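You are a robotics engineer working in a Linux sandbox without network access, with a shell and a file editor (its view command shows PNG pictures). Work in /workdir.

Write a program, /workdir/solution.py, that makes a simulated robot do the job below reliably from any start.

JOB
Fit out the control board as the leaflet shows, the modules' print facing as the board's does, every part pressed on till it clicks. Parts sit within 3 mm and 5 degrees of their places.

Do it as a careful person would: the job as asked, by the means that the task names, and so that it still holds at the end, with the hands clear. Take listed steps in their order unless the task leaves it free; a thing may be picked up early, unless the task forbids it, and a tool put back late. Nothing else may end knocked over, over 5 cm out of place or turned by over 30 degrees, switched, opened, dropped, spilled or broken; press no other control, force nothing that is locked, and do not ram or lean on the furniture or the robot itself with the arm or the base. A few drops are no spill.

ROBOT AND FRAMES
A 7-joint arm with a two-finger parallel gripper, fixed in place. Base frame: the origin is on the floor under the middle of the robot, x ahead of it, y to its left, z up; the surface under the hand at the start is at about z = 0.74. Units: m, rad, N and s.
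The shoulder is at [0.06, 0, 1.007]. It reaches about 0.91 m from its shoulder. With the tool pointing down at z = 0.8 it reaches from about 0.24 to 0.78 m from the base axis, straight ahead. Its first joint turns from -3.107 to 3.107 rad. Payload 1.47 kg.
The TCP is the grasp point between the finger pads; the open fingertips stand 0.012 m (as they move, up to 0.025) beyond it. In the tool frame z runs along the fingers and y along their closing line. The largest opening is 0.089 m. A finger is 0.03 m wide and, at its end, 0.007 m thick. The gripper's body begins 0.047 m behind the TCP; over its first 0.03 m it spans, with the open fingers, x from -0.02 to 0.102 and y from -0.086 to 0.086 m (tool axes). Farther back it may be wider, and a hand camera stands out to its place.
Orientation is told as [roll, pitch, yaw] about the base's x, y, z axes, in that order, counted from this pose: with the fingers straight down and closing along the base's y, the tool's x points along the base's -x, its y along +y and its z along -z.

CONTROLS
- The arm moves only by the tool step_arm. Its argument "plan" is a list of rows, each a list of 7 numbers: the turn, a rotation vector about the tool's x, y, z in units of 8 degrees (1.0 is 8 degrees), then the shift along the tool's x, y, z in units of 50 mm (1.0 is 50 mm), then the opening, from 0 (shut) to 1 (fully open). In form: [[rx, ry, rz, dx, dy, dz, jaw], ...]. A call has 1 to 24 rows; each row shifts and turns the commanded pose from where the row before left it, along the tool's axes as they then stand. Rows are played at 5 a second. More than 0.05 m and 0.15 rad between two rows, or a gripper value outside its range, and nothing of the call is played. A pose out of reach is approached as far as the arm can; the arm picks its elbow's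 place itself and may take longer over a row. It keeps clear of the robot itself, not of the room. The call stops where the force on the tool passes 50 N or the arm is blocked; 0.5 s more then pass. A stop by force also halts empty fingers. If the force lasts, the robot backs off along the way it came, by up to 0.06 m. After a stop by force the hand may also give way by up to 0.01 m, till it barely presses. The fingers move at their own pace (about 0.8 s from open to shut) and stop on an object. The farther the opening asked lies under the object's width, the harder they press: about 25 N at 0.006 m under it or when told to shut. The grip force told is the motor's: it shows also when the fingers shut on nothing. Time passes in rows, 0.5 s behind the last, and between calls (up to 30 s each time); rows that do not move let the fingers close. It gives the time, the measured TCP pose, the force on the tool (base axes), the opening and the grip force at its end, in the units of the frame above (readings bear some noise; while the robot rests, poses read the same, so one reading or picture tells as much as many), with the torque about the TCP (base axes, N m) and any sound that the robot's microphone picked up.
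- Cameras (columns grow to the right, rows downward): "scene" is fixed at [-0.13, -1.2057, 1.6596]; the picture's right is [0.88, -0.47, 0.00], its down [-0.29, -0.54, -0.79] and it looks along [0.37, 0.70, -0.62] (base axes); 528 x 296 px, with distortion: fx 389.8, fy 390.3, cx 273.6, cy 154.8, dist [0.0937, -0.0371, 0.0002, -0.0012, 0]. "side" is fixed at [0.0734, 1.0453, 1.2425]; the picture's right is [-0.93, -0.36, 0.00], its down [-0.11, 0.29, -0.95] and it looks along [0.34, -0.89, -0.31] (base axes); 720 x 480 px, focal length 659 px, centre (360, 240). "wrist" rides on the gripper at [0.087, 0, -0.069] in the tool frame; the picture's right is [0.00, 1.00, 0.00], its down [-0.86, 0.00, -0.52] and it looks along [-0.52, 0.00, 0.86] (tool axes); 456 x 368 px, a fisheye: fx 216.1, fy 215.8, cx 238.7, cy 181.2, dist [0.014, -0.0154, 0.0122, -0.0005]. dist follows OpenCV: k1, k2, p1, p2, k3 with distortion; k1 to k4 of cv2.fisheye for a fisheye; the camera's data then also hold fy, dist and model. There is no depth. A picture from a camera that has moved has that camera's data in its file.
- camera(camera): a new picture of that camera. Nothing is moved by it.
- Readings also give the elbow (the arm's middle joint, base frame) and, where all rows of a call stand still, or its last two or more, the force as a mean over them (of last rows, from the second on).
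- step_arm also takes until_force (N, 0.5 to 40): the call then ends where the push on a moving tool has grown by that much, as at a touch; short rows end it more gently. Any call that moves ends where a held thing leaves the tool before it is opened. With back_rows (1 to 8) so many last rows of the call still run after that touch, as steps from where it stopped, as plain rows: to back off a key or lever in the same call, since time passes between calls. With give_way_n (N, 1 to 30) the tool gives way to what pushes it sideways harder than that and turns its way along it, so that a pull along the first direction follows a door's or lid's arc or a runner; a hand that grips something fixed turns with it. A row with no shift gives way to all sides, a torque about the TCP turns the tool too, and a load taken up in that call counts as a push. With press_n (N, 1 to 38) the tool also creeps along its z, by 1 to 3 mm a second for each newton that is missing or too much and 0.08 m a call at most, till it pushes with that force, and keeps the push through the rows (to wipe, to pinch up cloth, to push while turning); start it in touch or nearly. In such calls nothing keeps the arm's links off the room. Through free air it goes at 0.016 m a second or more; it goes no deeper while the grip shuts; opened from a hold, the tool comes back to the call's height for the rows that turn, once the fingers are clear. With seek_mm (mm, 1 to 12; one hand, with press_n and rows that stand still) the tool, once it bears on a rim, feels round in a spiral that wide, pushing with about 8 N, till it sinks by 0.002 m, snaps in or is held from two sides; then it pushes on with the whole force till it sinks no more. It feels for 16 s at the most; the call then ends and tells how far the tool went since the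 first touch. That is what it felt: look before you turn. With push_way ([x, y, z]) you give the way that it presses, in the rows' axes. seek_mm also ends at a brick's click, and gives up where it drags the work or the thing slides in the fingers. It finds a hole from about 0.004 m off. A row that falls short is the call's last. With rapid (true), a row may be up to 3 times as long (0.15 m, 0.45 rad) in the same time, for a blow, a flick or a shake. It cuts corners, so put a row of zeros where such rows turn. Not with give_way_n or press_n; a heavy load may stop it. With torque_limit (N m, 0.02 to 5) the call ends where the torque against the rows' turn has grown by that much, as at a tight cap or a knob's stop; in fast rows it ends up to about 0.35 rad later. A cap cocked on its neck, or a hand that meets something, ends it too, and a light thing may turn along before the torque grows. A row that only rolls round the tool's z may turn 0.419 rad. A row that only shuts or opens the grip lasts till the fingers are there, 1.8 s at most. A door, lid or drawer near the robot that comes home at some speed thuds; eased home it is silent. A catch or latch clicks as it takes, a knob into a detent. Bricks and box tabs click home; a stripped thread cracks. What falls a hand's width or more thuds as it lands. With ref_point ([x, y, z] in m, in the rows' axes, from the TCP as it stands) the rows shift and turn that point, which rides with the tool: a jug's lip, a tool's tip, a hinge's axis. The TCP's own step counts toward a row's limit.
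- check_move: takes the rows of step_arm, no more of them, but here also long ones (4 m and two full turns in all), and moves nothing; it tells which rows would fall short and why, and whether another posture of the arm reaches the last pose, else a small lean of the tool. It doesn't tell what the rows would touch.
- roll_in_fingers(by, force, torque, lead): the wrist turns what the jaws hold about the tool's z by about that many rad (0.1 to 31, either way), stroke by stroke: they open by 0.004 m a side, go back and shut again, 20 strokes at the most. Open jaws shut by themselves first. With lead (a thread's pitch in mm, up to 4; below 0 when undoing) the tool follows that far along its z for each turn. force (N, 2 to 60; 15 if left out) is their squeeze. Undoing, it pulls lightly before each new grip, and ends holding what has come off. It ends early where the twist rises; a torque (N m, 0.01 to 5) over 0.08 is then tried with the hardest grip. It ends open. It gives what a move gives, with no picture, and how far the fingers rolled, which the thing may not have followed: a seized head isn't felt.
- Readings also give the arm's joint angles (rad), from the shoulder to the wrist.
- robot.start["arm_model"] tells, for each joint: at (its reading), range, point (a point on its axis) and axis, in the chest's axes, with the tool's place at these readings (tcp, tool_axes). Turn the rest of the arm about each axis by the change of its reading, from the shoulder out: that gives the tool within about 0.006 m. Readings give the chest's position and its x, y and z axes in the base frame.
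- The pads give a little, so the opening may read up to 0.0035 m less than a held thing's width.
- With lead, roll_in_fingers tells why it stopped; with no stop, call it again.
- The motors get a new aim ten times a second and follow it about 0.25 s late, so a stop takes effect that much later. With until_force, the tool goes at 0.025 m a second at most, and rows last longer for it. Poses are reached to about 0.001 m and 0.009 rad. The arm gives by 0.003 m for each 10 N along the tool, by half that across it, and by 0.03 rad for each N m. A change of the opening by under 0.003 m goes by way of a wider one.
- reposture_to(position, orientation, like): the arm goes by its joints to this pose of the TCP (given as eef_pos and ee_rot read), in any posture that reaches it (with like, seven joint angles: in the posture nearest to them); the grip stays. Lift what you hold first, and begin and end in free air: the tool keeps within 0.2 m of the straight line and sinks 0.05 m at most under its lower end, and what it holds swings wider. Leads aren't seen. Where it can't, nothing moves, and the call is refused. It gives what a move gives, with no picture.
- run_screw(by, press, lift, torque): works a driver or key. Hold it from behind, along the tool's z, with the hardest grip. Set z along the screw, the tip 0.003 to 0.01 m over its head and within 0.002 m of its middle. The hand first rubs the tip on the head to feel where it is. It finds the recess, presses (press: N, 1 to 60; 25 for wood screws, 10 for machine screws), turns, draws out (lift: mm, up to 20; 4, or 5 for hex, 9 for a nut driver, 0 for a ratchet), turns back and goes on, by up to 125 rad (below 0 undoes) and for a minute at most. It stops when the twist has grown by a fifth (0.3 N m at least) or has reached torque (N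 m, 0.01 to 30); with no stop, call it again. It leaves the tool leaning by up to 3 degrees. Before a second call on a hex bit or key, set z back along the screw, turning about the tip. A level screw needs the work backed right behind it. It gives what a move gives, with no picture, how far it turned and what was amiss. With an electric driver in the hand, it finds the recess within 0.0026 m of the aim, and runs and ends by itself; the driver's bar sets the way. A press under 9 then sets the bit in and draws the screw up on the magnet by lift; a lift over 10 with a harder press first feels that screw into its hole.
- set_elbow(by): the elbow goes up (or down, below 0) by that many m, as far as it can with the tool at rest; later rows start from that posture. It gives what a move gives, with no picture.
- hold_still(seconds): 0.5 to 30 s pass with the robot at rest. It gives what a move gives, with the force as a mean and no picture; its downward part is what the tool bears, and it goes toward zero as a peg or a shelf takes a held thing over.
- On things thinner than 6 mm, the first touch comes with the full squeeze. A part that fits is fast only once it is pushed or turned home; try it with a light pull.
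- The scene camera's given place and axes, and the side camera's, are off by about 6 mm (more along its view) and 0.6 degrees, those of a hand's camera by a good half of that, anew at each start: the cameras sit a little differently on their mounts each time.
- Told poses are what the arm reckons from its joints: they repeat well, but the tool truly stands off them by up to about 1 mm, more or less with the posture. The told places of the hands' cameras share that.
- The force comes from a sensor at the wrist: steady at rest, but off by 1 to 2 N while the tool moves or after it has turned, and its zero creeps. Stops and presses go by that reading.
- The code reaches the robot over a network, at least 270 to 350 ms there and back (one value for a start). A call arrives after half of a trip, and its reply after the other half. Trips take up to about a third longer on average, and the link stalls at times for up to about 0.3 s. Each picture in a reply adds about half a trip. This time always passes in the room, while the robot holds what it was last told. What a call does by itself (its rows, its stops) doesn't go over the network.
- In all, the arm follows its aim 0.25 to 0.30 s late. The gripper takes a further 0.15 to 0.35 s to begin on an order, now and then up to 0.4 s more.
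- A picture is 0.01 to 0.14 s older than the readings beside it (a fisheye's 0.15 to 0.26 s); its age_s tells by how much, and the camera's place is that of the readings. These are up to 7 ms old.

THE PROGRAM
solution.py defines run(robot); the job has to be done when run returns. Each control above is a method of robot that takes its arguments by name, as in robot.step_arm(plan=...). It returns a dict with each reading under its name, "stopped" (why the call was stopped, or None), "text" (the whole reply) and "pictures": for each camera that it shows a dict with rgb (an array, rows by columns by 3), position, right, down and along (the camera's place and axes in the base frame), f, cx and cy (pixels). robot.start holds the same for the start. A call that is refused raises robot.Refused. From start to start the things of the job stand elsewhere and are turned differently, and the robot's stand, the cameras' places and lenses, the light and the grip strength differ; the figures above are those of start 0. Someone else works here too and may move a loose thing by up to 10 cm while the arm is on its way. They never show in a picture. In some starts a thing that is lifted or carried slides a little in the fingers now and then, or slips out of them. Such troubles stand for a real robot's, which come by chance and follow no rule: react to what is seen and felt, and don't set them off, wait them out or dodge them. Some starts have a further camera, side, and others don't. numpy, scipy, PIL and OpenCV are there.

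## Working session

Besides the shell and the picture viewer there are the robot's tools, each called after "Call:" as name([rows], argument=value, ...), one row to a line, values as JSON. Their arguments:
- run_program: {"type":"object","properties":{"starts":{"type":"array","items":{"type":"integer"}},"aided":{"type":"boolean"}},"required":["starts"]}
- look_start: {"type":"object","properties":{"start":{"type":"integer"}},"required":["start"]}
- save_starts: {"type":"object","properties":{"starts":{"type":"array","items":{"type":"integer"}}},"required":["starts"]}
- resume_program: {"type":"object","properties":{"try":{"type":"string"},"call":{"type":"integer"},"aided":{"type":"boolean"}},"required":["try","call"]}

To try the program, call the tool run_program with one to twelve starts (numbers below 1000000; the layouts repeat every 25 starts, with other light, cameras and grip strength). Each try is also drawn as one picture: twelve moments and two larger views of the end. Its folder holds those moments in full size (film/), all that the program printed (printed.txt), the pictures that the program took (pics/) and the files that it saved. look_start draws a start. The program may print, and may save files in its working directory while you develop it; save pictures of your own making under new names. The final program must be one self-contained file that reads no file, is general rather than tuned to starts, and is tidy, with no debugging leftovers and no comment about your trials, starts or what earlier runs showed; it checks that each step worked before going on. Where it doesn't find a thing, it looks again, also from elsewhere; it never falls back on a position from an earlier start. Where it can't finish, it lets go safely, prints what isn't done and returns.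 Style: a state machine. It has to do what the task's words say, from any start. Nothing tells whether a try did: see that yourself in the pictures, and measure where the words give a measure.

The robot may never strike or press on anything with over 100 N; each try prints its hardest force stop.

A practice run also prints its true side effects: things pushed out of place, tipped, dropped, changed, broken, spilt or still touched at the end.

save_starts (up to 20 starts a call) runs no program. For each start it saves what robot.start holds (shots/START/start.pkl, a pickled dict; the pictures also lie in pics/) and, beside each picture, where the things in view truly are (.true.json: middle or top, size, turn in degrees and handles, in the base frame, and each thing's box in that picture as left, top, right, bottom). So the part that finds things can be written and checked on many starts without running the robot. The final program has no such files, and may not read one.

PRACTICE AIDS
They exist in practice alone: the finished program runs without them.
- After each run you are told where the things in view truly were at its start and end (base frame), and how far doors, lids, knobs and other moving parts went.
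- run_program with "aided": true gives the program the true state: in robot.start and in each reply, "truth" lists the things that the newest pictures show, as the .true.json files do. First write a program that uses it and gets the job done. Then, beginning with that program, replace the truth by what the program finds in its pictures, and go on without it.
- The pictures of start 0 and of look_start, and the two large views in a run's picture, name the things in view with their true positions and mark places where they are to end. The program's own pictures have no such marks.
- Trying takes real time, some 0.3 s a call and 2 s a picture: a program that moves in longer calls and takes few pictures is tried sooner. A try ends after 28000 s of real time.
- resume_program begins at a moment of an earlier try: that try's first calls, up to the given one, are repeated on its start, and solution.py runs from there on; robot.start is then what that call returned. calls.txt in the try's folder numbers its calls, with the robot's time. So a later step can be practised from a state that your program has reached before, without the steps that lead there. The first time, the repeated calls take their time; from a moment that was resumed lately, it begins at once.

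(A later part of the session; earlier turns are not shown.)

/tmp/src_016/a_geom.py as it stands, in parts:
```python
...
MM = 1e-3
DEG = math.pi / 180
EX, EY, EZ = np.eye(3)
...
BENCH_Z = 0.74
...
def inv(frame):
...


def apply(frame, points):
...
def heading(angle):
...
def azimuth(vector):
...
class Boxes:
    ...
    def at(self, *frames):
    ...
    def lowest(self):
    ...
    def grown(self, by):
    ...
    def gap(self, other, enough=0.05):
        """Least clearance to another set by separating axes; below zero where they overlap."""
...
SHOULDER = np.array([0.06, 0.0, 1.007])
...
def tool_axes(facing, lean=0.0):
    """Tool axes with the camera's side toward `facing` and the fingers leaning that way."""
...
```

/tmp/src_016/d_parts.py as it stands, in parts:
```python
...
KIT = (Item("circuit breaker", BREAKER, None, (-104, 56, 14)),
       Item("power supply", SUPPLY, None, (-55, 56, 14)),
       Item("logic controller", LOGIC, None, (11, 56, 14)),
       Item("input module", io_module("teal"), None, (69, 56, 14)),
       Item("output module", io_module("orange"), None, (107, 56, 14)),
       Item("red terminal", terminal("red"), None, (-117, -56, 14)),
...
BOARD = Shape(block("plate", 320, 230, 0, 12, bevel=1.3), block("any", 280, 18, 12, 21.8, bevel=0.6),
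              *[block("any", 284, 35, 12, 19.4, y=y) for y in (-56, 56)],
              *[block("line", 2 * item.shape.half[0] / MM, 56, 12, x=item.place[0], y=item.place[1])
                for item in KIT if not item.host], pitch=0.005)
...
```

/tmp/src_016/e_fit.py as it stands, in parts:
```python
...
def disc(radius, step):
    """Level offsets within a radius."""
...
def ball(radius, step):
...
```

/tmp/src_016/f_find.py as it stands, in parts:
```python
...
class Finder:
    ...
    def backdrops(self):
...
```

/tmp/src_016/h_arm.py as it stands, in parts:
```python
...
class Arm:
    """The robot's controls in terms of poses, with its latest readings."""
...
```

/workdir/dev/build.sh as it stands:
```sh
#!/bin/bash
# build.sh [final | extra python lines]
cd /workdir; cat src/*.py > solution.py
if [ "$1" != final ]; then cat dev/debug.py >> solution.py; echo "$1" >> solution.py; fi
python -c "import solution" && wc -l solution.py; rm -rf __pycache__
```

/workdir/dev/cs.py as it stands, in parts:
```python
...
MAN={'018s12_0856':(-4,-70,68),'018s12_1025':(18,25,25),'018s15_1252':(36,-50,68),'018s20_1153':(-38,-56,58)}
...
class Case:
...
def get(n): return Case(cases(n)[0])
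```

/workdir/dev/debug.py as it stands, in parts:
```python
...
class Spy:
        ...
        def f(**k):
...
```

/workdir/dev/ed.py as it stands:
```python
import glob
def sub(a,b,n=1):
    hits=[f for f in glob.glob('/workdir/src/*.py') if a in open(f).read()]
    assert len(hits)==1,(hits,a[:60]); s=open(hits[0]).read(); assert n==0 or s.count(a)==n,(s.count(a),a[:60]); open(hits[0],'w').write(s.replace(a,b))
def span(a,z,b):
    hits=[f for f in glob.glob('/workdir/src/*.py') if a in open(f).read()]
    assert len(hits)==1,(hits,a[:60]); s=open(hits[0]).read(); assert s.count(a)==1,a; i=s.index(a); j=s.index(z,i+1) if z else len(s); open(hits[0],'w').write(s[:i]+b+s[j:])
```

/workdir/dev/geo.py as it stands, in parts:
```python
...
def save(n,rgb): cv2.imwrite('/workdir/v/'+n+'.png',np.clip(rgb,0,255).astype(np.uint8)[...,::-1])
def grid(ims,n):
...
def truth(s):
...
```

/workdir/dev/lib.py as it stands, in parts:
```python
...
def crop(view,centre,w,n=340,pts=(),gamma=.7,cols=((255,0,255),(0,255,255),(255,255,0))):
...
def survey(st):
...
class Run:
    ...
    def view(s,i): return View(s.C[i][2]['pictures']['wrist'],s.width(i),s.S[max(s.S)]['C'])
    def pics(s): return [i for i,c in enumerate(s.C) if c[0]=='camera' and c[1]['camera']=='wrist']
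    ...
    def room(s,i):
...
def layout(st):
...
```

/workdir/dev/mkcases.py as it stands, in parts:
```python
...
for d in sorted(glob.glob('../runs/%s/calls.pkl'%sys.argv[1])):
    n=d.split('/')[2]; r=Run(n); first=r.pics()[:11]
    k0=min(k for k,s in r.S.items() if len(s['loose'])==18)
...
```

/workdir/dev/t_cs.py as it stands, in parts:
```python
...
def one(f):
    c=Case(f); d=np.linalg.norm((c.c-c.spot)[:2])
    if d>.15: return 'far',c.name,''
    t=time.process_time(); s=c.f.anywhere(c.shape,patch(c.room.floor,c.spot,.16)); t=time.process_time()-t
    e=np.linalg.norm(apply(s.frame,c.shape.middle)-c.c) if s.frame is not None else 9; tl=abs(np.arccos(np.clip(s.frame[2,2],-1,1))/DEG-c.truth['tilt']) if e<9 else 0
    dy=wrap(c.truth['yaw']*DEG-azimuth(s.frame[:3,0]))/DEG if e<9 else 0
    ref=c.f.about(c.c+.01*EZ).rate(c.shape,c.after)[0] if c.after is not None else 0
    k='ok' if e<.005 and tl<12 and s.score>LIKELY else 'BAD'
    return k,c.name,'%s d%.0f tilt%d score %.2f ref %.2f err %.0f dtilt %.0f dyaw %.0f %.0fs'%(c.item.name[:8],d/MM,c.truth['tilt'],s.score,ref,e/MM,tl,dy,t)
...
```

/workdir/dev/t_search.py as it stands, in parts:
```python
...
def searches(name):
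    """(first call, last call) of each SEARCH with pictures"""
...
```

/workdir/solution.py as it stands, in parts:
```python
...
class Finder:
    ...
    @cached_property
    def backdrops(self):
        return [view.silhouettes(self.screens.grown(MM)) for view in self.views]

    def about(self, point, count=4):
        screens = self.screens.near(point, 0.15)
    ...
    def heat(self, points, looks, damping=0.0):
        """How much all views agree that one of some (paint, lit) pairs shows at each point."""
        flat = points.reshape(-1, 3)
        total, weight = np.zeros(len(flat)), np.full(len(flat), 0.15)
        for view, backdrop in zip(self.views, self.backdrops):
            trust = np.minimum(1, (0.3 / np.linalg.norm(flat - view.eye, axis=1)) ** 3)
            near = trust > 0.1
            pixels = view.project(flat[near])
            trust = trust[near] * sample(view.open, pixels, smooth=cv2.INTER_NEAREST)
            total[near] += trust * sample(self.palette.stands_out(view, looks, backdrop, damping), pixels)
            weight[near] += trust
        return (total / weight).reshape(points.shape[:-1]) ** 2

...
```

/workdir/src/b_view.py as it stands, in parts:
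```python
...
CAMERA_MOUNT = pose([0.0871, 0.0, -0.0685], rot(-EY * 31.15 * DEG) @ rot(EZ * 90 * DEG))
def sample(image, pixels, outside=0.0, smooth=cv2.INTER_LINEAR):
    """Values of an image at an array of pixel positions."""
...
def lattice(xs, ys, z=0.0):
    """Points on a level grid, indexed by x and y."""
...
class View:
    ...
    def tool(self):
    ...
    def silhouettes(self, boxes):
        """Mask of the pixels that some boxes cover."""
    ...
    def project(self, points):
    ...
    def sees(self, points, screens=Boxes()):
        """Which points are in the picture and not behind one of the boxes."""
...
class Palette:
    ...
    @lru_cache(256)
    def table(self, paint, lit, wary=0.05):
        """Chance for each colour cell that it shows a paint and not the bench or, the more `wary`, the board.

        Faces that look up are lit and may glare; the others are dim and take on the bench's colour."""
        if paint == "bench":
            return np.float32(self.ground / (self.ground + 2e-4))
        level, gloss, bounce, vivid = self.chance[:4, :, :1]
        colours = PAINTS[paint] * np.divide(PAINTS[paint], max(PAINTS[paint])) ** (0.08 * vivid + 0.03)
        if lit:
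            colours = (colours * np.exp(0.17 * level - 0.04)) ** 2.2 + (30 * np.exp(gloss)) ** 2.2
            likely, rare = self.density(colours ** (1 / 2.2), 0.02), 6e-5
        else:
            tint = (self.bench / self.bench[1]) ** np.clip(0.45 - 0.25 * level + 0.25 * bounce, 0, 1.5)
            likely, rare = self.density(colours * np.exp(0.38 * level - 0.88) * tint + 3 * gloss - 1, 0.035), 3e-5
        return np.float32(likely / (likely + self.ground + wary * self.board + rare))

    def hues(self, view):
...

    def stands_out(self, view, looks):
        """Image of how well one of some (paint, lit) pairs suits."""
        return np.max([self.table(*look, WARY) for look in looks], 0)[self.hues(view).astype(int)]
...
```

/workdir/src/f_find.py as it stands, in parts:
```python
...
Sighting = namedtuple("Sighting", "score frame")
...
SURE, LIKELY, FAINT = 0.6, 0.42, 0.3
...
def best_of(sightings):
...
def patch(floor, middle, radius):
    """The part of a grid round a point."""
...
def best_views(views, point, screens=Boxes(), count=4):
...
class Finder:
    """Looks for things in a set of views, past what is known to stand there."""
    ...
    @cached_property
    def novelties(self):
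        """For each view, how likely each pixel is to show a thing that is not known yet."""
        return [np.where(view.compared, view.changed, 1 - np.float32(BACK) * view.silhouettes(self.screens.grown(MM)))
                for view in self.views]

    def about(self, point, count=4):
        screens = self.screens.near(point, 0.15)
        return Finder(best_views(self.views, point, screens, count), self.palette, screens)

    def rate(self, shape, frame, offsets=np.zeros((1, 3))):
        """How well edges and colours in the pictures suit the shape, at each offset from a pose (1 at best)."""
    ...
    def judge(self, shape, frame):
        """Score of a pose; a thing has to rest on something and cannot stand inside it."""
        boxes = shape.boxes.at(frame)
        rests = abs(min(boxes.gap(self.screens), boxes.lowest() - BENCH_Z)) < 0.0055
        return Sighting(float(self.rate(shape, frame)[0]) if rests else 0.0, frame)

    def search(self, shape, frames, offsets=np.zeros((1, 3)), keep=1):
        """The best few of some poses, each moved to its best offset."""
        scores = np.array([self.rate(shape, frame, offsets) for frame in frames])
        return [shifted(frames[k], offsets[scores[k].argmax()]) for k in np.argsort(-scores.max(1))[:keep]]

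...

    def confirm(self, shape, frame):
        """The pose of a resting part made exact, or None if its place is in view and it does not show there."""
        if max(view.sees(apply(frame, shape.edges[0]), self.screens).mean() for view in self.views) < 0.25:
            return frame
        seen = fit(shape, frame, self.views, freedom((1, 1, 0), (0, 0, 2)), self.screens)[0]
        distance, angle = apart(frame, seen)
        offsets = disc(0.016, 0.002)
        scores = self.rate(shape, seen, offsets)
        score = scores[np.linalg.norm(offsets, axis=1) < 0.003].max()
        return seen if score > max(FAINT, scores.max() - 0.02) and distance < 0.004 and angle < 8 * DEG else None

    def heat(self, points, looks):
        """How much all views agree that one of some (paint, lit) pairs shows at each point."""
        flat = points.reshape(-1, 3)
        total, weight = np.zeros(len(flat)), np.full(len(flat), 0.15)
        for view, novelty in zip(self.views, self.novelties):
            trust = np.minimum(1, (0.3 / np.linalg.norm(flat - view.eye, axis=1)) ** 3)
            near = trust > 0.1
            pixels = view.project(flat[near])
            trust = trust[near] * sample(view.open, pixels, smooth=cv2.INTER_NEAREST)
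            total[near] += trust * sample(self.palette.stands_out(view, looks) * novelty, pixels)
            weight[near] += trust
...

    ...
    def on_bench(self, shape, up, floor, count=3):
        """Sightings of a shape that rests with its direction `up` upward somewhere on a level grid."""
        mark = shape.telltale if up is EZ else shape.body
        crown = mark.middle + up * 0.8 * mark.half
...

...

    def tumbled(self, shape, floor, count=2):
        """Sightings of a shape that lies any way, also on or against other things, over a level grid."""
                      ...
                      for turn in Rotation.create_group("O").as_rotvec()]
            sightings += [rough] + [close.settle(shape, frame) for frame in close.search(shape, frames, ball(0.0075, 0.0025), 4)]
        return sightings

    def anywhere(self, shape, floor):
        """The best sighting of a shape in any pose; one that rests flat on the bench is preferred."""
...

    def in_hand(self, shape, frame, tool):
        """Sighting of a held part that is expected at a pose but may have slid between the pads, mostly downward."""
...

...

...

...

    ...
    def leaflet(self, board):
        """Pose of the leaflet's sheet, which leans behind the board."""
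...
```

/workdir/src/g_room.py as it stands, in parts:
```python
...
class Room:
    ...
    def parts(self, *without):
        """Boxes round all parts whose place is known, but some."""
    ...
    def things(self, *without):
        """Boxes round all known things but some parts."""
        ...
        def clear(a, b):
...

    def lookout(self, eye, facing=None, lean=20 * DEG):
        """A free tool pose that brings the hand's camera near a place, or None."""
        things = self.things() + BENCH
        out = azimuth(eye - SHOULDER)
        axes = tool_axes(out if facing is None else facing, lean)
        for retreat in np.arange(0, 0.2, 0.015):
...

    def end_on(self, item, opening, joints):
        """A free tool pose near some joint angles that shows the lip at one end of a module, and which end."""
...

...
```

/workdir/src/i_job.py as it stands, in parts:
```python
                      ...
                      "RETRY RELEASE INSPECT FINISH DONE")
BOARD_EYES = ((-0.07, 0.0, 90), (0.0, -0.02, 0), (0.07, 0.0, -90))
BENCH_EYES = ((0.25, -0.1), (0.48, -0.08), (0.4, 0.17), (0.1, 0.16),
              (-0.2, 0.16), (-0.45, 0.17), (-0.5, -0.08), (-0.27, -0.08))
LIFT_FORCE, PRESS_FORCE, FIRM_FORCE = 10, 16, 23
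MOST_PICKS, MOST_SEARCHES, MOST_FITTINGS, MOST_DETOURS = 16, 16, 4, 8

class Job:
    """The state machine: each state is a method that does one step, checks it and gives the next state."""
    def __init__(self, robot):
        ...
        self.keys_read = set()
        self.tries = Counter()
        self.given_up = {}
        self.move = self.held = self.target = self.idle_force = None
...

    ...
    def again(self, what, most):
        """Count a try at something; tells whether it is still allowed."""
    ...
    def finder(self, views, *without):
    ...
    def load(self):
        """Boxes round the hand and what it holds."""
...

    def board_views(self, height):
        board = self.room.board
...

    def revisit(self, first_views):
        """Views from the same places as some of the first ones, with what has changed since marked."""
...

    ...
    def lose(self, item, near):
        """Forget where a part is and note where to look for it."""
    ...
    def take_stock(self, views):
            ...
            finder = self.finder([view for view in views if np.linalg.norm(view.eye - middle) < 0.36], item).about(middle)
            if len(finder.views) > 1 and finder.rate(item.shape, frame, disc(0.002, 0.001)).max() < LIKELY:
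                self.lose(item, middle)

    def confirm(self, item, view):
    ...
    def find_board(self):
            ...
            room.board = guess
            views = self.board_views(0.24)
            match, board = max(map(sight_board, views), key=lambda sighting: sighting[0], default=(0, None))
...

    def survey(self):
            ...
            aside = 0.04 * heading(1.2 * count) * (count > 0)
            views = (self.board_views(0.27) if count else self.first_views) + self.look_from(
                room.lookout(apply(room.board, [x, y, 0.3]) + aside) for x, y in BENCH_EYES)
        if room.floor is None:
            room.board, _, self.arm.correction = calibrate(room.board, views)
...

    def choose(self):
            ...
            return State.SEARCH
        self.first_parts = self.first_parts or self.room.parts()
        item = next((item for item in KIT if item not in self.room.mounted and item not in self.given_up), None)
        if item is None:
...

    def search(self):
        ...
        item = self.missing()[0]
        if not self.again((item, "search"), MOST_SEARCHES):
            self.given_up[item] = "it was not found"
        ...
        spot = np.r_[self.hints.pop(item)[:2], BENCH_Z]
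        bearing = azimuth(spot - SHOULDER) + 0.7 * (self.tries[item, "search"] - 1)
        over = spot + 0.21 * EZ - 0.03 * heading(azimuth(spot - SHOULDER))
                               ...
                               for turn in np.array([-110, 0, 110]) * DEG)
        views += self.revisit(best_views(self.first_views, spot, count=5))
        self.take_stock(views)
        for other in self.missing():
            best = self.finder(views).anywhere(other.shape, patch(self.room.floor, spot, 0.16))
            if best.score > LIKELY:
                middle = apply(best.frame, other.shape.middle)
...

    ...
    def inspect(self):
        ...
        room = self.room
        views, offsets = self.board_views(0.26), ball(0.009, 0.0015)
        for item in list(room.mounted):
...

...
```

```bash
cd /workdir/dev; export OMP_NUM_THREADS=1; cat > /tmp/x.py <<'EOF'
exec(open('/workdir/dev/lib.py').read())
rows=[]
for st,i in ((0,9),(5,8),(24,11),(2,17),(7,17),(24,1)):
    V,B,Fs,pal=survey(st); F,G,R=pickle.load(open(f'/tmp/det_old/{st}.pkl','rb')); s,fr=R[i]; sh=KIT[i].shape; c=apply(fr,sh.middle); f=Finder(V,pal,BOARD.boxes.at(B)).about(c)
    print(st,i,'%.2f %.2f'%(s,f.rate(sh,fr)[0]),[(sample(v.rgb,v.project(apply(fr,[[0,0,2*sh.half[2]]])))[0]*pal.gain).round() for v in f.views[:3]])
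    for v in f.views[:3]:
        w=copy.copy(v); w.rgb=np.dstack([pal.table(sh.telltale.paint,True,x)[pal.hues(v).astype(int)]*255 for x in (0,.05,.4)]); rows+=[crop(v,c,.09,105,gamma=1),crop(w,c,.09,105,gamma=1)]
save('a',grid(rows,12))
EOF
python /tmp/x.py
```

```text
0 9 0.62 0.62 [array([27., 26., 25.])]
5 8 0.77 0.77 [array([83., 76., 65.]), array([0., 0., 0.])]
24 11 0.64 0.56 [array([144., 163., 143.]), array([55., 78., 59.])]
2 17 0.80 0.79 [array([236., 247., 223.]), array([239., 252., 229.]), array([208., 218., 197.])]
7 17 0.86 0.85 [array([195., 206., 190.]), array([206., 218., 200.]), array([210., 220., 201.])]
24 1 0.66 0.66 [array([151., 158., 148.])]
```

View /workdir/v/a.png

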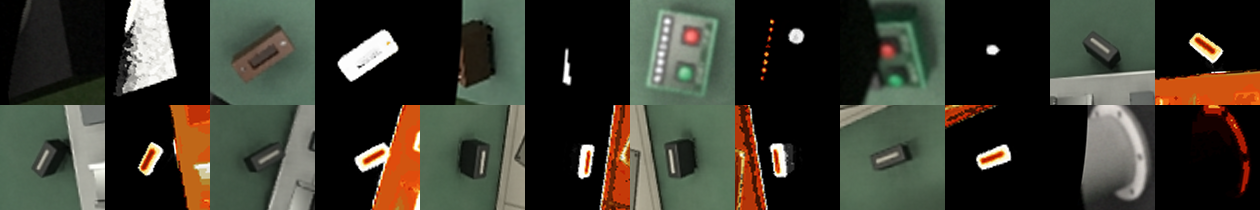

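```bash
cd /workdir/dev; export OMP_NUM_THREADS=1; cp /tmp/det_old/* det/; cat > e.py <<'EOF'
from ed import *
span('''    def stands_out(self''',None,'''    def stands_out(self, view, looks, cluttered):
        """Image of how likely each pixel is to show something new with one of some (paint, lit) pairs."""
        hues = self.hues(view).astype(int)
        plain, wary = (np.max([self.table(*look, wary) for look in looks], 0)[hues] for wary in (0.0, 0.4))
        return np.where(cluttered, wary, plain) * np.where(view.compared, view.changed, 1 - np.float32(0.3) * cluttered)
''')
span('''    def novelties(self)''','''    def about(''','''    def backdrops(self):
        return [view.silhouettes(self.screens.grown(MM)) for view in self.views]

''')
sub('''for view, novelty in zip(self.views, self.novelties):''','''for view, backdrop in zip(self.views, self.backdrops):''')
sub('''self.palette.stands_out(view, looks) * novelty, pixels)''','''self.palette.stands_out(view, looks, backdrop), pixels)''')
sub('wary=0.05','wary=0.03')
sub('''    def tumbled(self, shape, floor, count=2):''','''    def tumbled(self, shape, floor, count=4):''')
sub('''ball(0.0075, 0.0025), 4)]
''','''ball(0.0075, 0.0025), 4)]
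            if best_of(sightings).score > SURE:
                break
''')
sub('''            if len(finder.views) > 1 and finder.rate(item.shape, frame, disc(0.002, 0.001)).max() < LIKELY:
                self.lose(item, middle)
''','''            if len(finder.views) > 1 and finder.confirm(item.shape, frame, LIKELY) is None:
                self.lose(item, middle)
''')
sub('''    def confirm(self, shape, frame):''','''    def confirm(self, shape, frame, least=FAINT):''')
sub('''score > max(FAINT, scores.max() - 0.02)''','''score > max(least, scores.max() - 0.02)''')
sub('''            best = self.finder(views).anywhere(other.shape, patch(self.room.floor, spot, 0.16))
''','''            best = self.finder(views).around(other.shape, self.room.floor, spot)
''')
sub('''    def in_hand(self''','''    def around(self, shape, floor, spot):
        """The best sighting of a shape right at a spot or, failing that, some way round it."""
        close = self.anywhere(shape, patch(floor, spot, 0.035))
        return close if close.score > SURE + 0.1 else best_of([close, self.anywhere(shape, patch(floor, spot, 0.18))])

    def in_hand(self''')
sub('''        self.first_parts = self.first_parts or self.room.parts()
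''','''        self.searches.clear()
        self.first_parts = self.first_parts or self.room.parts()
''')
sub('''        if not self.again((item, "search"), MOST_SEARCHES):''','''        self.searches[item] += 1
        if self.searches[item] > MOST_SEARCHES:''')
sub('''0.7 * (self.tries[item, "search"] - 1)''','''0.7 * (self.searches[item] - 1)''')
sub('''        self.tries = Counter()
''','''        self.tries, self.searches = Counter(), Counter()
''')
sub('''MOST_DETOURS = 16, 16, 4, 8''','''MOST_DETOURS = 16, 10, 4, 8''')
EOF
python e.py; cat > t_sv.py <<'EOF'
exec(open('/workdir/dev/lib.py').read())
from multiprocessing import Pool
class J(Job):
    def __init__(s,V,B,pal):
        A=Arm.__init__; Arm.__init__=lambda s,r:None; Job.__init__(s,None); Arm.__init__=A
        s.room.board=B; s.palette=pal; s.first_views=V[:3]; s.V=V[3:]; s.room.leaflet=s.finder(V[:3]).leaflet(B).frame
    def look_from(s,t): return s.V
def one(n):
    if n.isdigit(): V,B,Fs,pal=survey(int(n)); th=truth(int(n))
    else: r=Run(n); V=[r.view(i) for i in r.pics()[:11]]; B=r.S[max(r.S)]['board']; pal=r.pal; th=sum((r.C[i][2].get('truth') or [] for i in r.pics()[:11]),[])
    j=J(V,B,pal); j.survey(); out=[]; C=np.array([t['centre'] for t in th if 'centre' in t])
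    for i,it in enumerate(KIT):
        if it in j.room.loose:
            f=j.room.loose[it]; c=apply(f,it.shape.middle); d=np.linalg.norm(C-c,axis=1).min()
            if d>.003 and i<15: out.append('%s ERR %.0f'%(it.name[:9],d/MM))
        else: out.append('%s hint %s'%(it.name[:9],it in j.hints and ('%.0f'%(np.linalg.norm(C-j.hints[it],axis=1).min()/MM),apply(inv(B),j.hints[it])//MM)))
    return n,out
if __name__=='__main__':
    N=sum(([a] if a.isdigit() else [f.split('/')[2] for f in sorted(glob.glob(f'../runs/{a}/calls.pkl'))] for a in sys.argv[1:]),[])
    for n,o in Pool(2,maxtasksperchild=1).map(one,N,1):
        if o: print(n,*o)
EOF
time python t_sv.py $(seq 0 24) '01[24578]*'
```

```text
0 black rel hint ('116', array([ 13., -50.,  46.]))
2 relay K2 hint ('144', array([-160., -154.,   11.]))
5 fuse base hint ('1', array([-453., -158.,   15.]))
8 relay K2 hint ('48', array([-343.,   52.,   18.]))
15 button bo hint ('1', array([ 152., -162.,   20.]))
19 output pl hint ('2', array([-175.,  101.,   18.]))
24 power sup hint ('1', array([215.,  14.,  35.])) button bo hint ('1', array([ 257., -114.,   21.]))
014_start19 output pl hint ('1', array([-176.,  102.,   18.]))
014_start2 relay K2 hint ('144', array([-159., -154.,   11.]))
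014_start8 relay K2 hint ('48', array([-343.,   52.,   19.]))
015_start23 relay K2 hint ('66', array([-335., -120.,   20.]))
017_start5 fuse base hint ('5', array([-450., -158.,   11.]))
017_start9 button bo hint ('1', array([ 254., -113.,   20.]))
018_start15 button bo hint ('1', array([ 153., -162.,   20.]))
real	8m37.441s
user	16m10.078s
sys	0m35.063s
```

```bash
cd /workdir/dev; export OMP_NUM_THREADS=1; cat > t_cov.py <<'EOF'
exec(open('/workdir/dev/lib.py').read())
exec(sys.argv[1])
r0=Run('018_start12'); V0=r0.view(r0.pics()[0])
def fake(tool): v=copy.copy(V0); v.told=v.frame=tool@CAMERA_MOUNT; return v
CAL=pickle.load(open('cal.pkl','rb')); seen=set(); ims=[]
for st in range(25):
    B=CAL[st][0]; key=tuple((B[:2,3]*20).round())
    if key in seen: continue
    seen.add(key); room=layout(st); room.loose={}
    T=[room.lookout(apply(B,[x,y,.24]),azimuth(B[:3,1])+t*DEG) for x,y,t in BOARD_EYES]+[room.lookout(apply(B,[e[0],e[1],.3]),*[azimuth(B[:3,1])+t*DEG for t in e[2:]]) for e in BENCH_EYES]
    P=apply(B,lattice(np.arange(-.65,.65,.005),np.arange(-.22,.35,.005),.04)); F=P.reshape(-1,3); n=0
    for t in T:
        if t is not None: v=fake(t); n=n+(v.sees(F,room.things())&(np.linalg.norm(F-v.eye,axis=1)<.45))
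    im=np.array([(255,0,0),(255,160,0),(230,230,0),(0,150,0)],np.uint8)[np.minimum(n,3)].reshape(P.shape).transpose(1,0,2).copy()
    for s2 in range(25):
        if tuple((CAL[s2][0][:2,3]*20).round())==key:
            for t in truth(s2):
                q=apply(inv(B),t['centre']); cv2.circle(im,(int((q[0]+.65)/.005),int((q[1]+.22)/.005)),2,(0,0,0),-1)
    for t in T:
        if t is not None: q=apply(inv(B),fake(t).eye); cv2.circle(im,(int((q[0]+.65)/.005),int((q[1]+.22)/.005)),2,(255,255,255),-1)
    ims.append(np.pad(im[::-1],((1,1),(1,1),(0,0))))
save('a',grid(ims,4))
EOF
python t_cov.py pass
```

```text
(no output)
```

View /workdir/v/a.png

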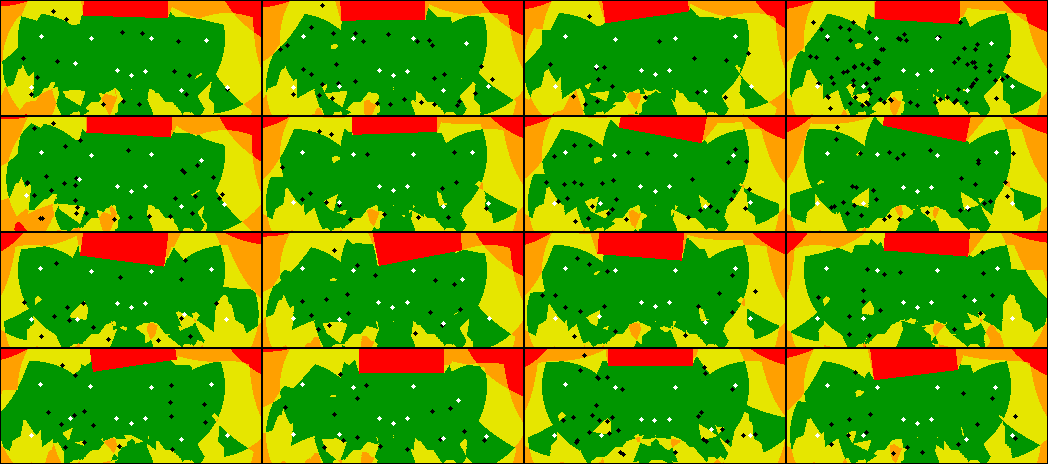

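```bash
cd /workdir/dev; export OMP_NUM_THREADS=1; cat > e.py <<'EOF'
from ed import *
sub('''    def lookout(self, eye, facing=None, lean=20 * DEG):
        """A free tool pose that brings the hand's camera near a place, or None."""''','''    def lookout(self, eye, turn=0.0):
        """A free tool pose that brings the hand's camera near a place, turned from facing outward, or None."""''')
sub('''tool_axes(out if facing is None else facing, lean)''','''tool_axes(out + turn, 20 * DEG)''')
span('''    def board_views(self, height):''','''    def revisit(''','''    def look_over(self, eyes, height, aside=np.zeros(3)):
        return self.look_from(self.room.lookout(apply(self.room.board, [x, y, height]) + aside, turn * DEG)
                              for x, y, turn in eyes)

''')
sub('self.board_views(0.24)','self.look_over(BOARD_EYES, 0.24)')
sub('self.board_views(0.26)','self.look_over(BOARD_EYES, 0.26)')
sub('''            views = (self.board_views(0.27) if count else self.first_views) + self.look_from(
                room.lookout(apply(room.board, [x, y, 0.3]) + aside) for x, y in BENCH_EYES)
''','''            views = self.look_over(BOARD_EYES, 0.27, aside) if count else self.first_views
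            views = views + self.look_over(BENCH_EYES, 0.3, aside)
''')
span('''BOARD_EYES = ''','''LIFT_FORCE, ''','''BOARD_EYES = ((-0.07, 0.0, 80), (0.0, -0.02, 0), (0.07, 0.0, -80))
BENCH_EYES = ((0.18, -0.14, -85), (0.42, -0.14, -70), (0.48, -0.05, 0), (0.25, -0.08, 0), (0.4, 0.17, 0), (0.1, 0.16, 0),
              (-0.2, 0.16, 0), (-0.45, 0.17, 0), (-0.27, -0.06, 0), (-0.5, -0.05, 0), (-0.44, -0.14, 70), (-0.18, -0.14, 85))
''')
span('''        bearing = azimuth(spot - SHOULDER) + 0.7''','''        views += self.revisit''','''        views = self.look_from(self.room.lookouts_at(spot, 0.4 * math.sin(2 * (self.searches[item] - 1))))
''')
sub('''    def end_on(self''','''    def lookouts_at(self, spot, skew):
        """Three free tool poses whose cameras face a spot from different sides."""
        return [self.lookout(spot + 0.22 * EZ - 0.07 * heading(azimuth(spot - SHOULDER) + 1.3 * turn), turn)
                for turn in skew + np.array([-85, 0, 85]) * DEG]

    def end_on(self''')
s=open('t_cov.py').read()
a=s.index("    T=[room"); b=s.index("    P=apply")
s=s[:a]+"    T=[room.lookout(apply(B,[x,y,h]),t*DEG) for E,h in((BOARD_EYES,.24),(BENCH_EYES,.3)) for x,y,t in E]\n"+s[b:]
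s=s.replace("    ims.append","""    if len(ims)>=16: break
    im2=np.zeros_like(im); Q=lattice(np.arange(-.03,.031,.02),np.arange(-.03,.031,.02),.04).reshape(-1,3)
    for i in range(0,260,10):
        for j in range(0,110,10):
            spot=P[i+5,j+4]-.04*EZ; k=sum(t is not None and fake(t).sees(spot+Q,room.things()).mean()>.8 and np.linalg.norm(fake(t).eye-spot)<.4 for t in room.lookouts_at(spot,0))
            im2[j:j+10,i:i+10]=[(255,0,0),(255,160,0),(230,230,0),(0,150,0)][k]
    print(st,sum(t is None for t in T),end='; '); ims.append(np.pad(im2[::-1],((1,1),(1,1),(0,0))))
    ims.append""")
open('t_cov.py','w').write(s)
EOF
python e.py; time python t_cov.py pass
```

```text
0 0; 1 0; 3 0; 4 0; 5 0; 7 0; 8 0; 9 0; 
real	0m17.905s
user	0m17.701s
sys	0m0.196s
```

View /workdir/v/a.png

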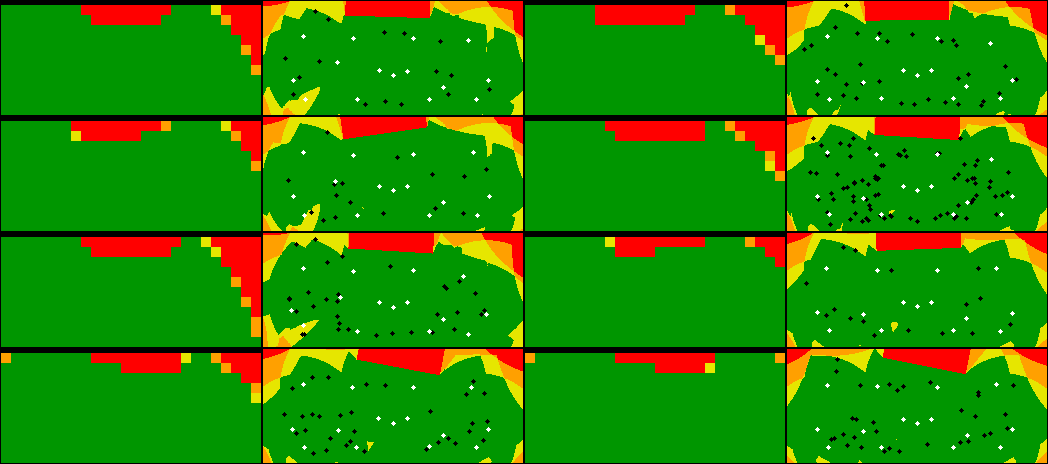

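```bash
cd /workdir/dev; export OMP_NUM_THREADS=1; sed -i 's/first=r.pics()\[:11\]/first=r.pics()[:11 if n<"019" else 15]/' mkcases.py; sed -i 's/r.pics()\[:11\]/r.pics()[:11 if n<"019" else 15]/g' t_sv.py; python - <<'EOF'
s=open('t_cs.py').read()
s=s.replace("c.f.anywhere(c.shape,patch(c.room.floor,c.spot,.16))","c.f.around(c.shape,c.room.floor,c.spot)").replace("if d>.15:","if d>.17 or len(best_views(c.V,c.c+.01*EZ))<3:").replace("if e<9 else 0\n    dy","if e<9 and c.truth['tilt']>=0 else 0\n    dy").replace("e<.005 and","e<(.012 if c.name in MAN else .005) and")
s=s.replace("    c=Case(f); d=","    c=Case(f)\n    if os.environ.get('HARD') and c.truth['tilt'] in(0,90) and c.after is not None and np.linalg.norm((c.c-c.spot)[:2])<.04 and abs(c.shape.boxes.at(c.after).lowest()-BENCH_Z)<.002: return 'easy',c.name,''\n    d=")
open('t_cs.py','w').write(s)
EOF
time HARD=1 ALL=1 python t_cs.py '01*' > /tmp/o.txt; awk '$1!="ok" || $0~/score 0.[0-5]/' /tmp/o.txt
```

```text
Still running in the background as job /tmp/bash_jobs.1000/e9647ee33525 (pid 6027).
```

```bash
cat /tmp/bash_jobs.1000/e9647ee33525/stdout
```

```text
Counter({'ok': 100, 'easy': 63, 'far': 27, 'BAD': 9})
ok 017s11_0762 yellow t d17 tilt102 score 0.54 ref 0.55 err 1 dtilt 1 dyaw -0 18s
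ok 017s5_0043 circuit  d79 tilt90 score 0.58 ref 0.55 err 1 dtilt 0 dyaw -0 42s
ok 017s7_0601 input mo d104 tilt90 score 0.52 ref 0.51 err 1 dtilt 0 dyaw 0 13s
ok 017s7_0825 output m d115 tilt102 score 0.53 ref 0.56 err 1 dtilt 0 dyaw 1 11s
BAD 017s9_0549 power su d106 tilt90 score 0.50 ref 0.80 err 19 dtilt 0 dyaw 91 28s
ok 017s9_0675 power su d101 tilt90 score 0.57 ref 0.58 err 1 dtilt 0 dyaw -0 24s
ok 017s9_0746 power su d2 tilt5 score 0.59 ref 0.57 err 2 dtilt 3 dyaw -1 23s
ok 018s12_0895 relay K1 d122 tilt-1 score 0.58 ref 0.00 err 9 dtilt 0 dyaw 89 27s
ok 018s12_1025 fuse d51 tilt-1 score 0.57 ref 0.00 err 5 dtilt 0 dyaw 2 46s
ok 018s12_1064 fuse d51 tilt-1 score 0.59 ref 0.00 err 5 dtilt 0 dyaw 1 48s
BAD 018s12_1139 black re d1 tilt0 score 0.41 ref 0.00 err 86 dtilt 56 dyaw 88 56s
BAD 018s12_1178 black re d1 tilt0 score 0.31 ref 0.00 err 23 dtilt 87 dyaw -177 66s
BAD 018s15_0970 output p d82 tilt148 score 0.65 ref 0.68 err 7 dtilt 123 dyaw -179 9s
BAD 018s16_0125 fuse bas d87 tilt90 score 0.51 ref 0.00 err 6 dtilt 90 dyaw -12 20s
BAD 018s16_0141 fuse bas d87 tilt90 score 0.52 ref 0.52 err 6 dtilt 90 dyaw -13 10s
BAD 018s16_0215 logic co d112 tilt90 score 0.55 ref 0.00 err 7 dtilt 0 dyaw -154 57s
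BAD 018s16_0232 logic co d112 tilt90 score 0.56 ref 0.57 err 7 dtilt 0 dyaw -140 42s
ok 018s16_1373 memory m d132 tilt90 score 0.56 ref 0.00 err 2 dtilt 0 dyaw -2 7s
BAD 018s20_1024 relay K2 d11 tilt180 score 0.21 ref 0.58 err 152 dtilt 80 dyaw -125 40s
```

```bash
cd /workdir/dev; export OMP_NUM_THREADS=1; cat > e.py <<'EOF'
from ed import *
sub('''mark = shape.telltale if up is EZ else shape.body''','''mark = shape.telltale if up is EZ else max(shape.blocks, key=lambda b: np.prod(b.half[up == 0]))''')
span('''        rests = abs(min(boxes.gap''','''    def search(self, shape, frames''','''        misfit = abs(min(boxes.gap(self.screens), boxes.lowest() - BENCH_Z)) - 0.004
        return Sighting(float(self.rate(shape, frame)[0]) - 25 * max(misfit, 0), frame)

''')
EOF
python e.py; ./build.sh "LIMIT=2600"; cp -r ../src /tmp/src_019
```

```text
1858 solution.py
```

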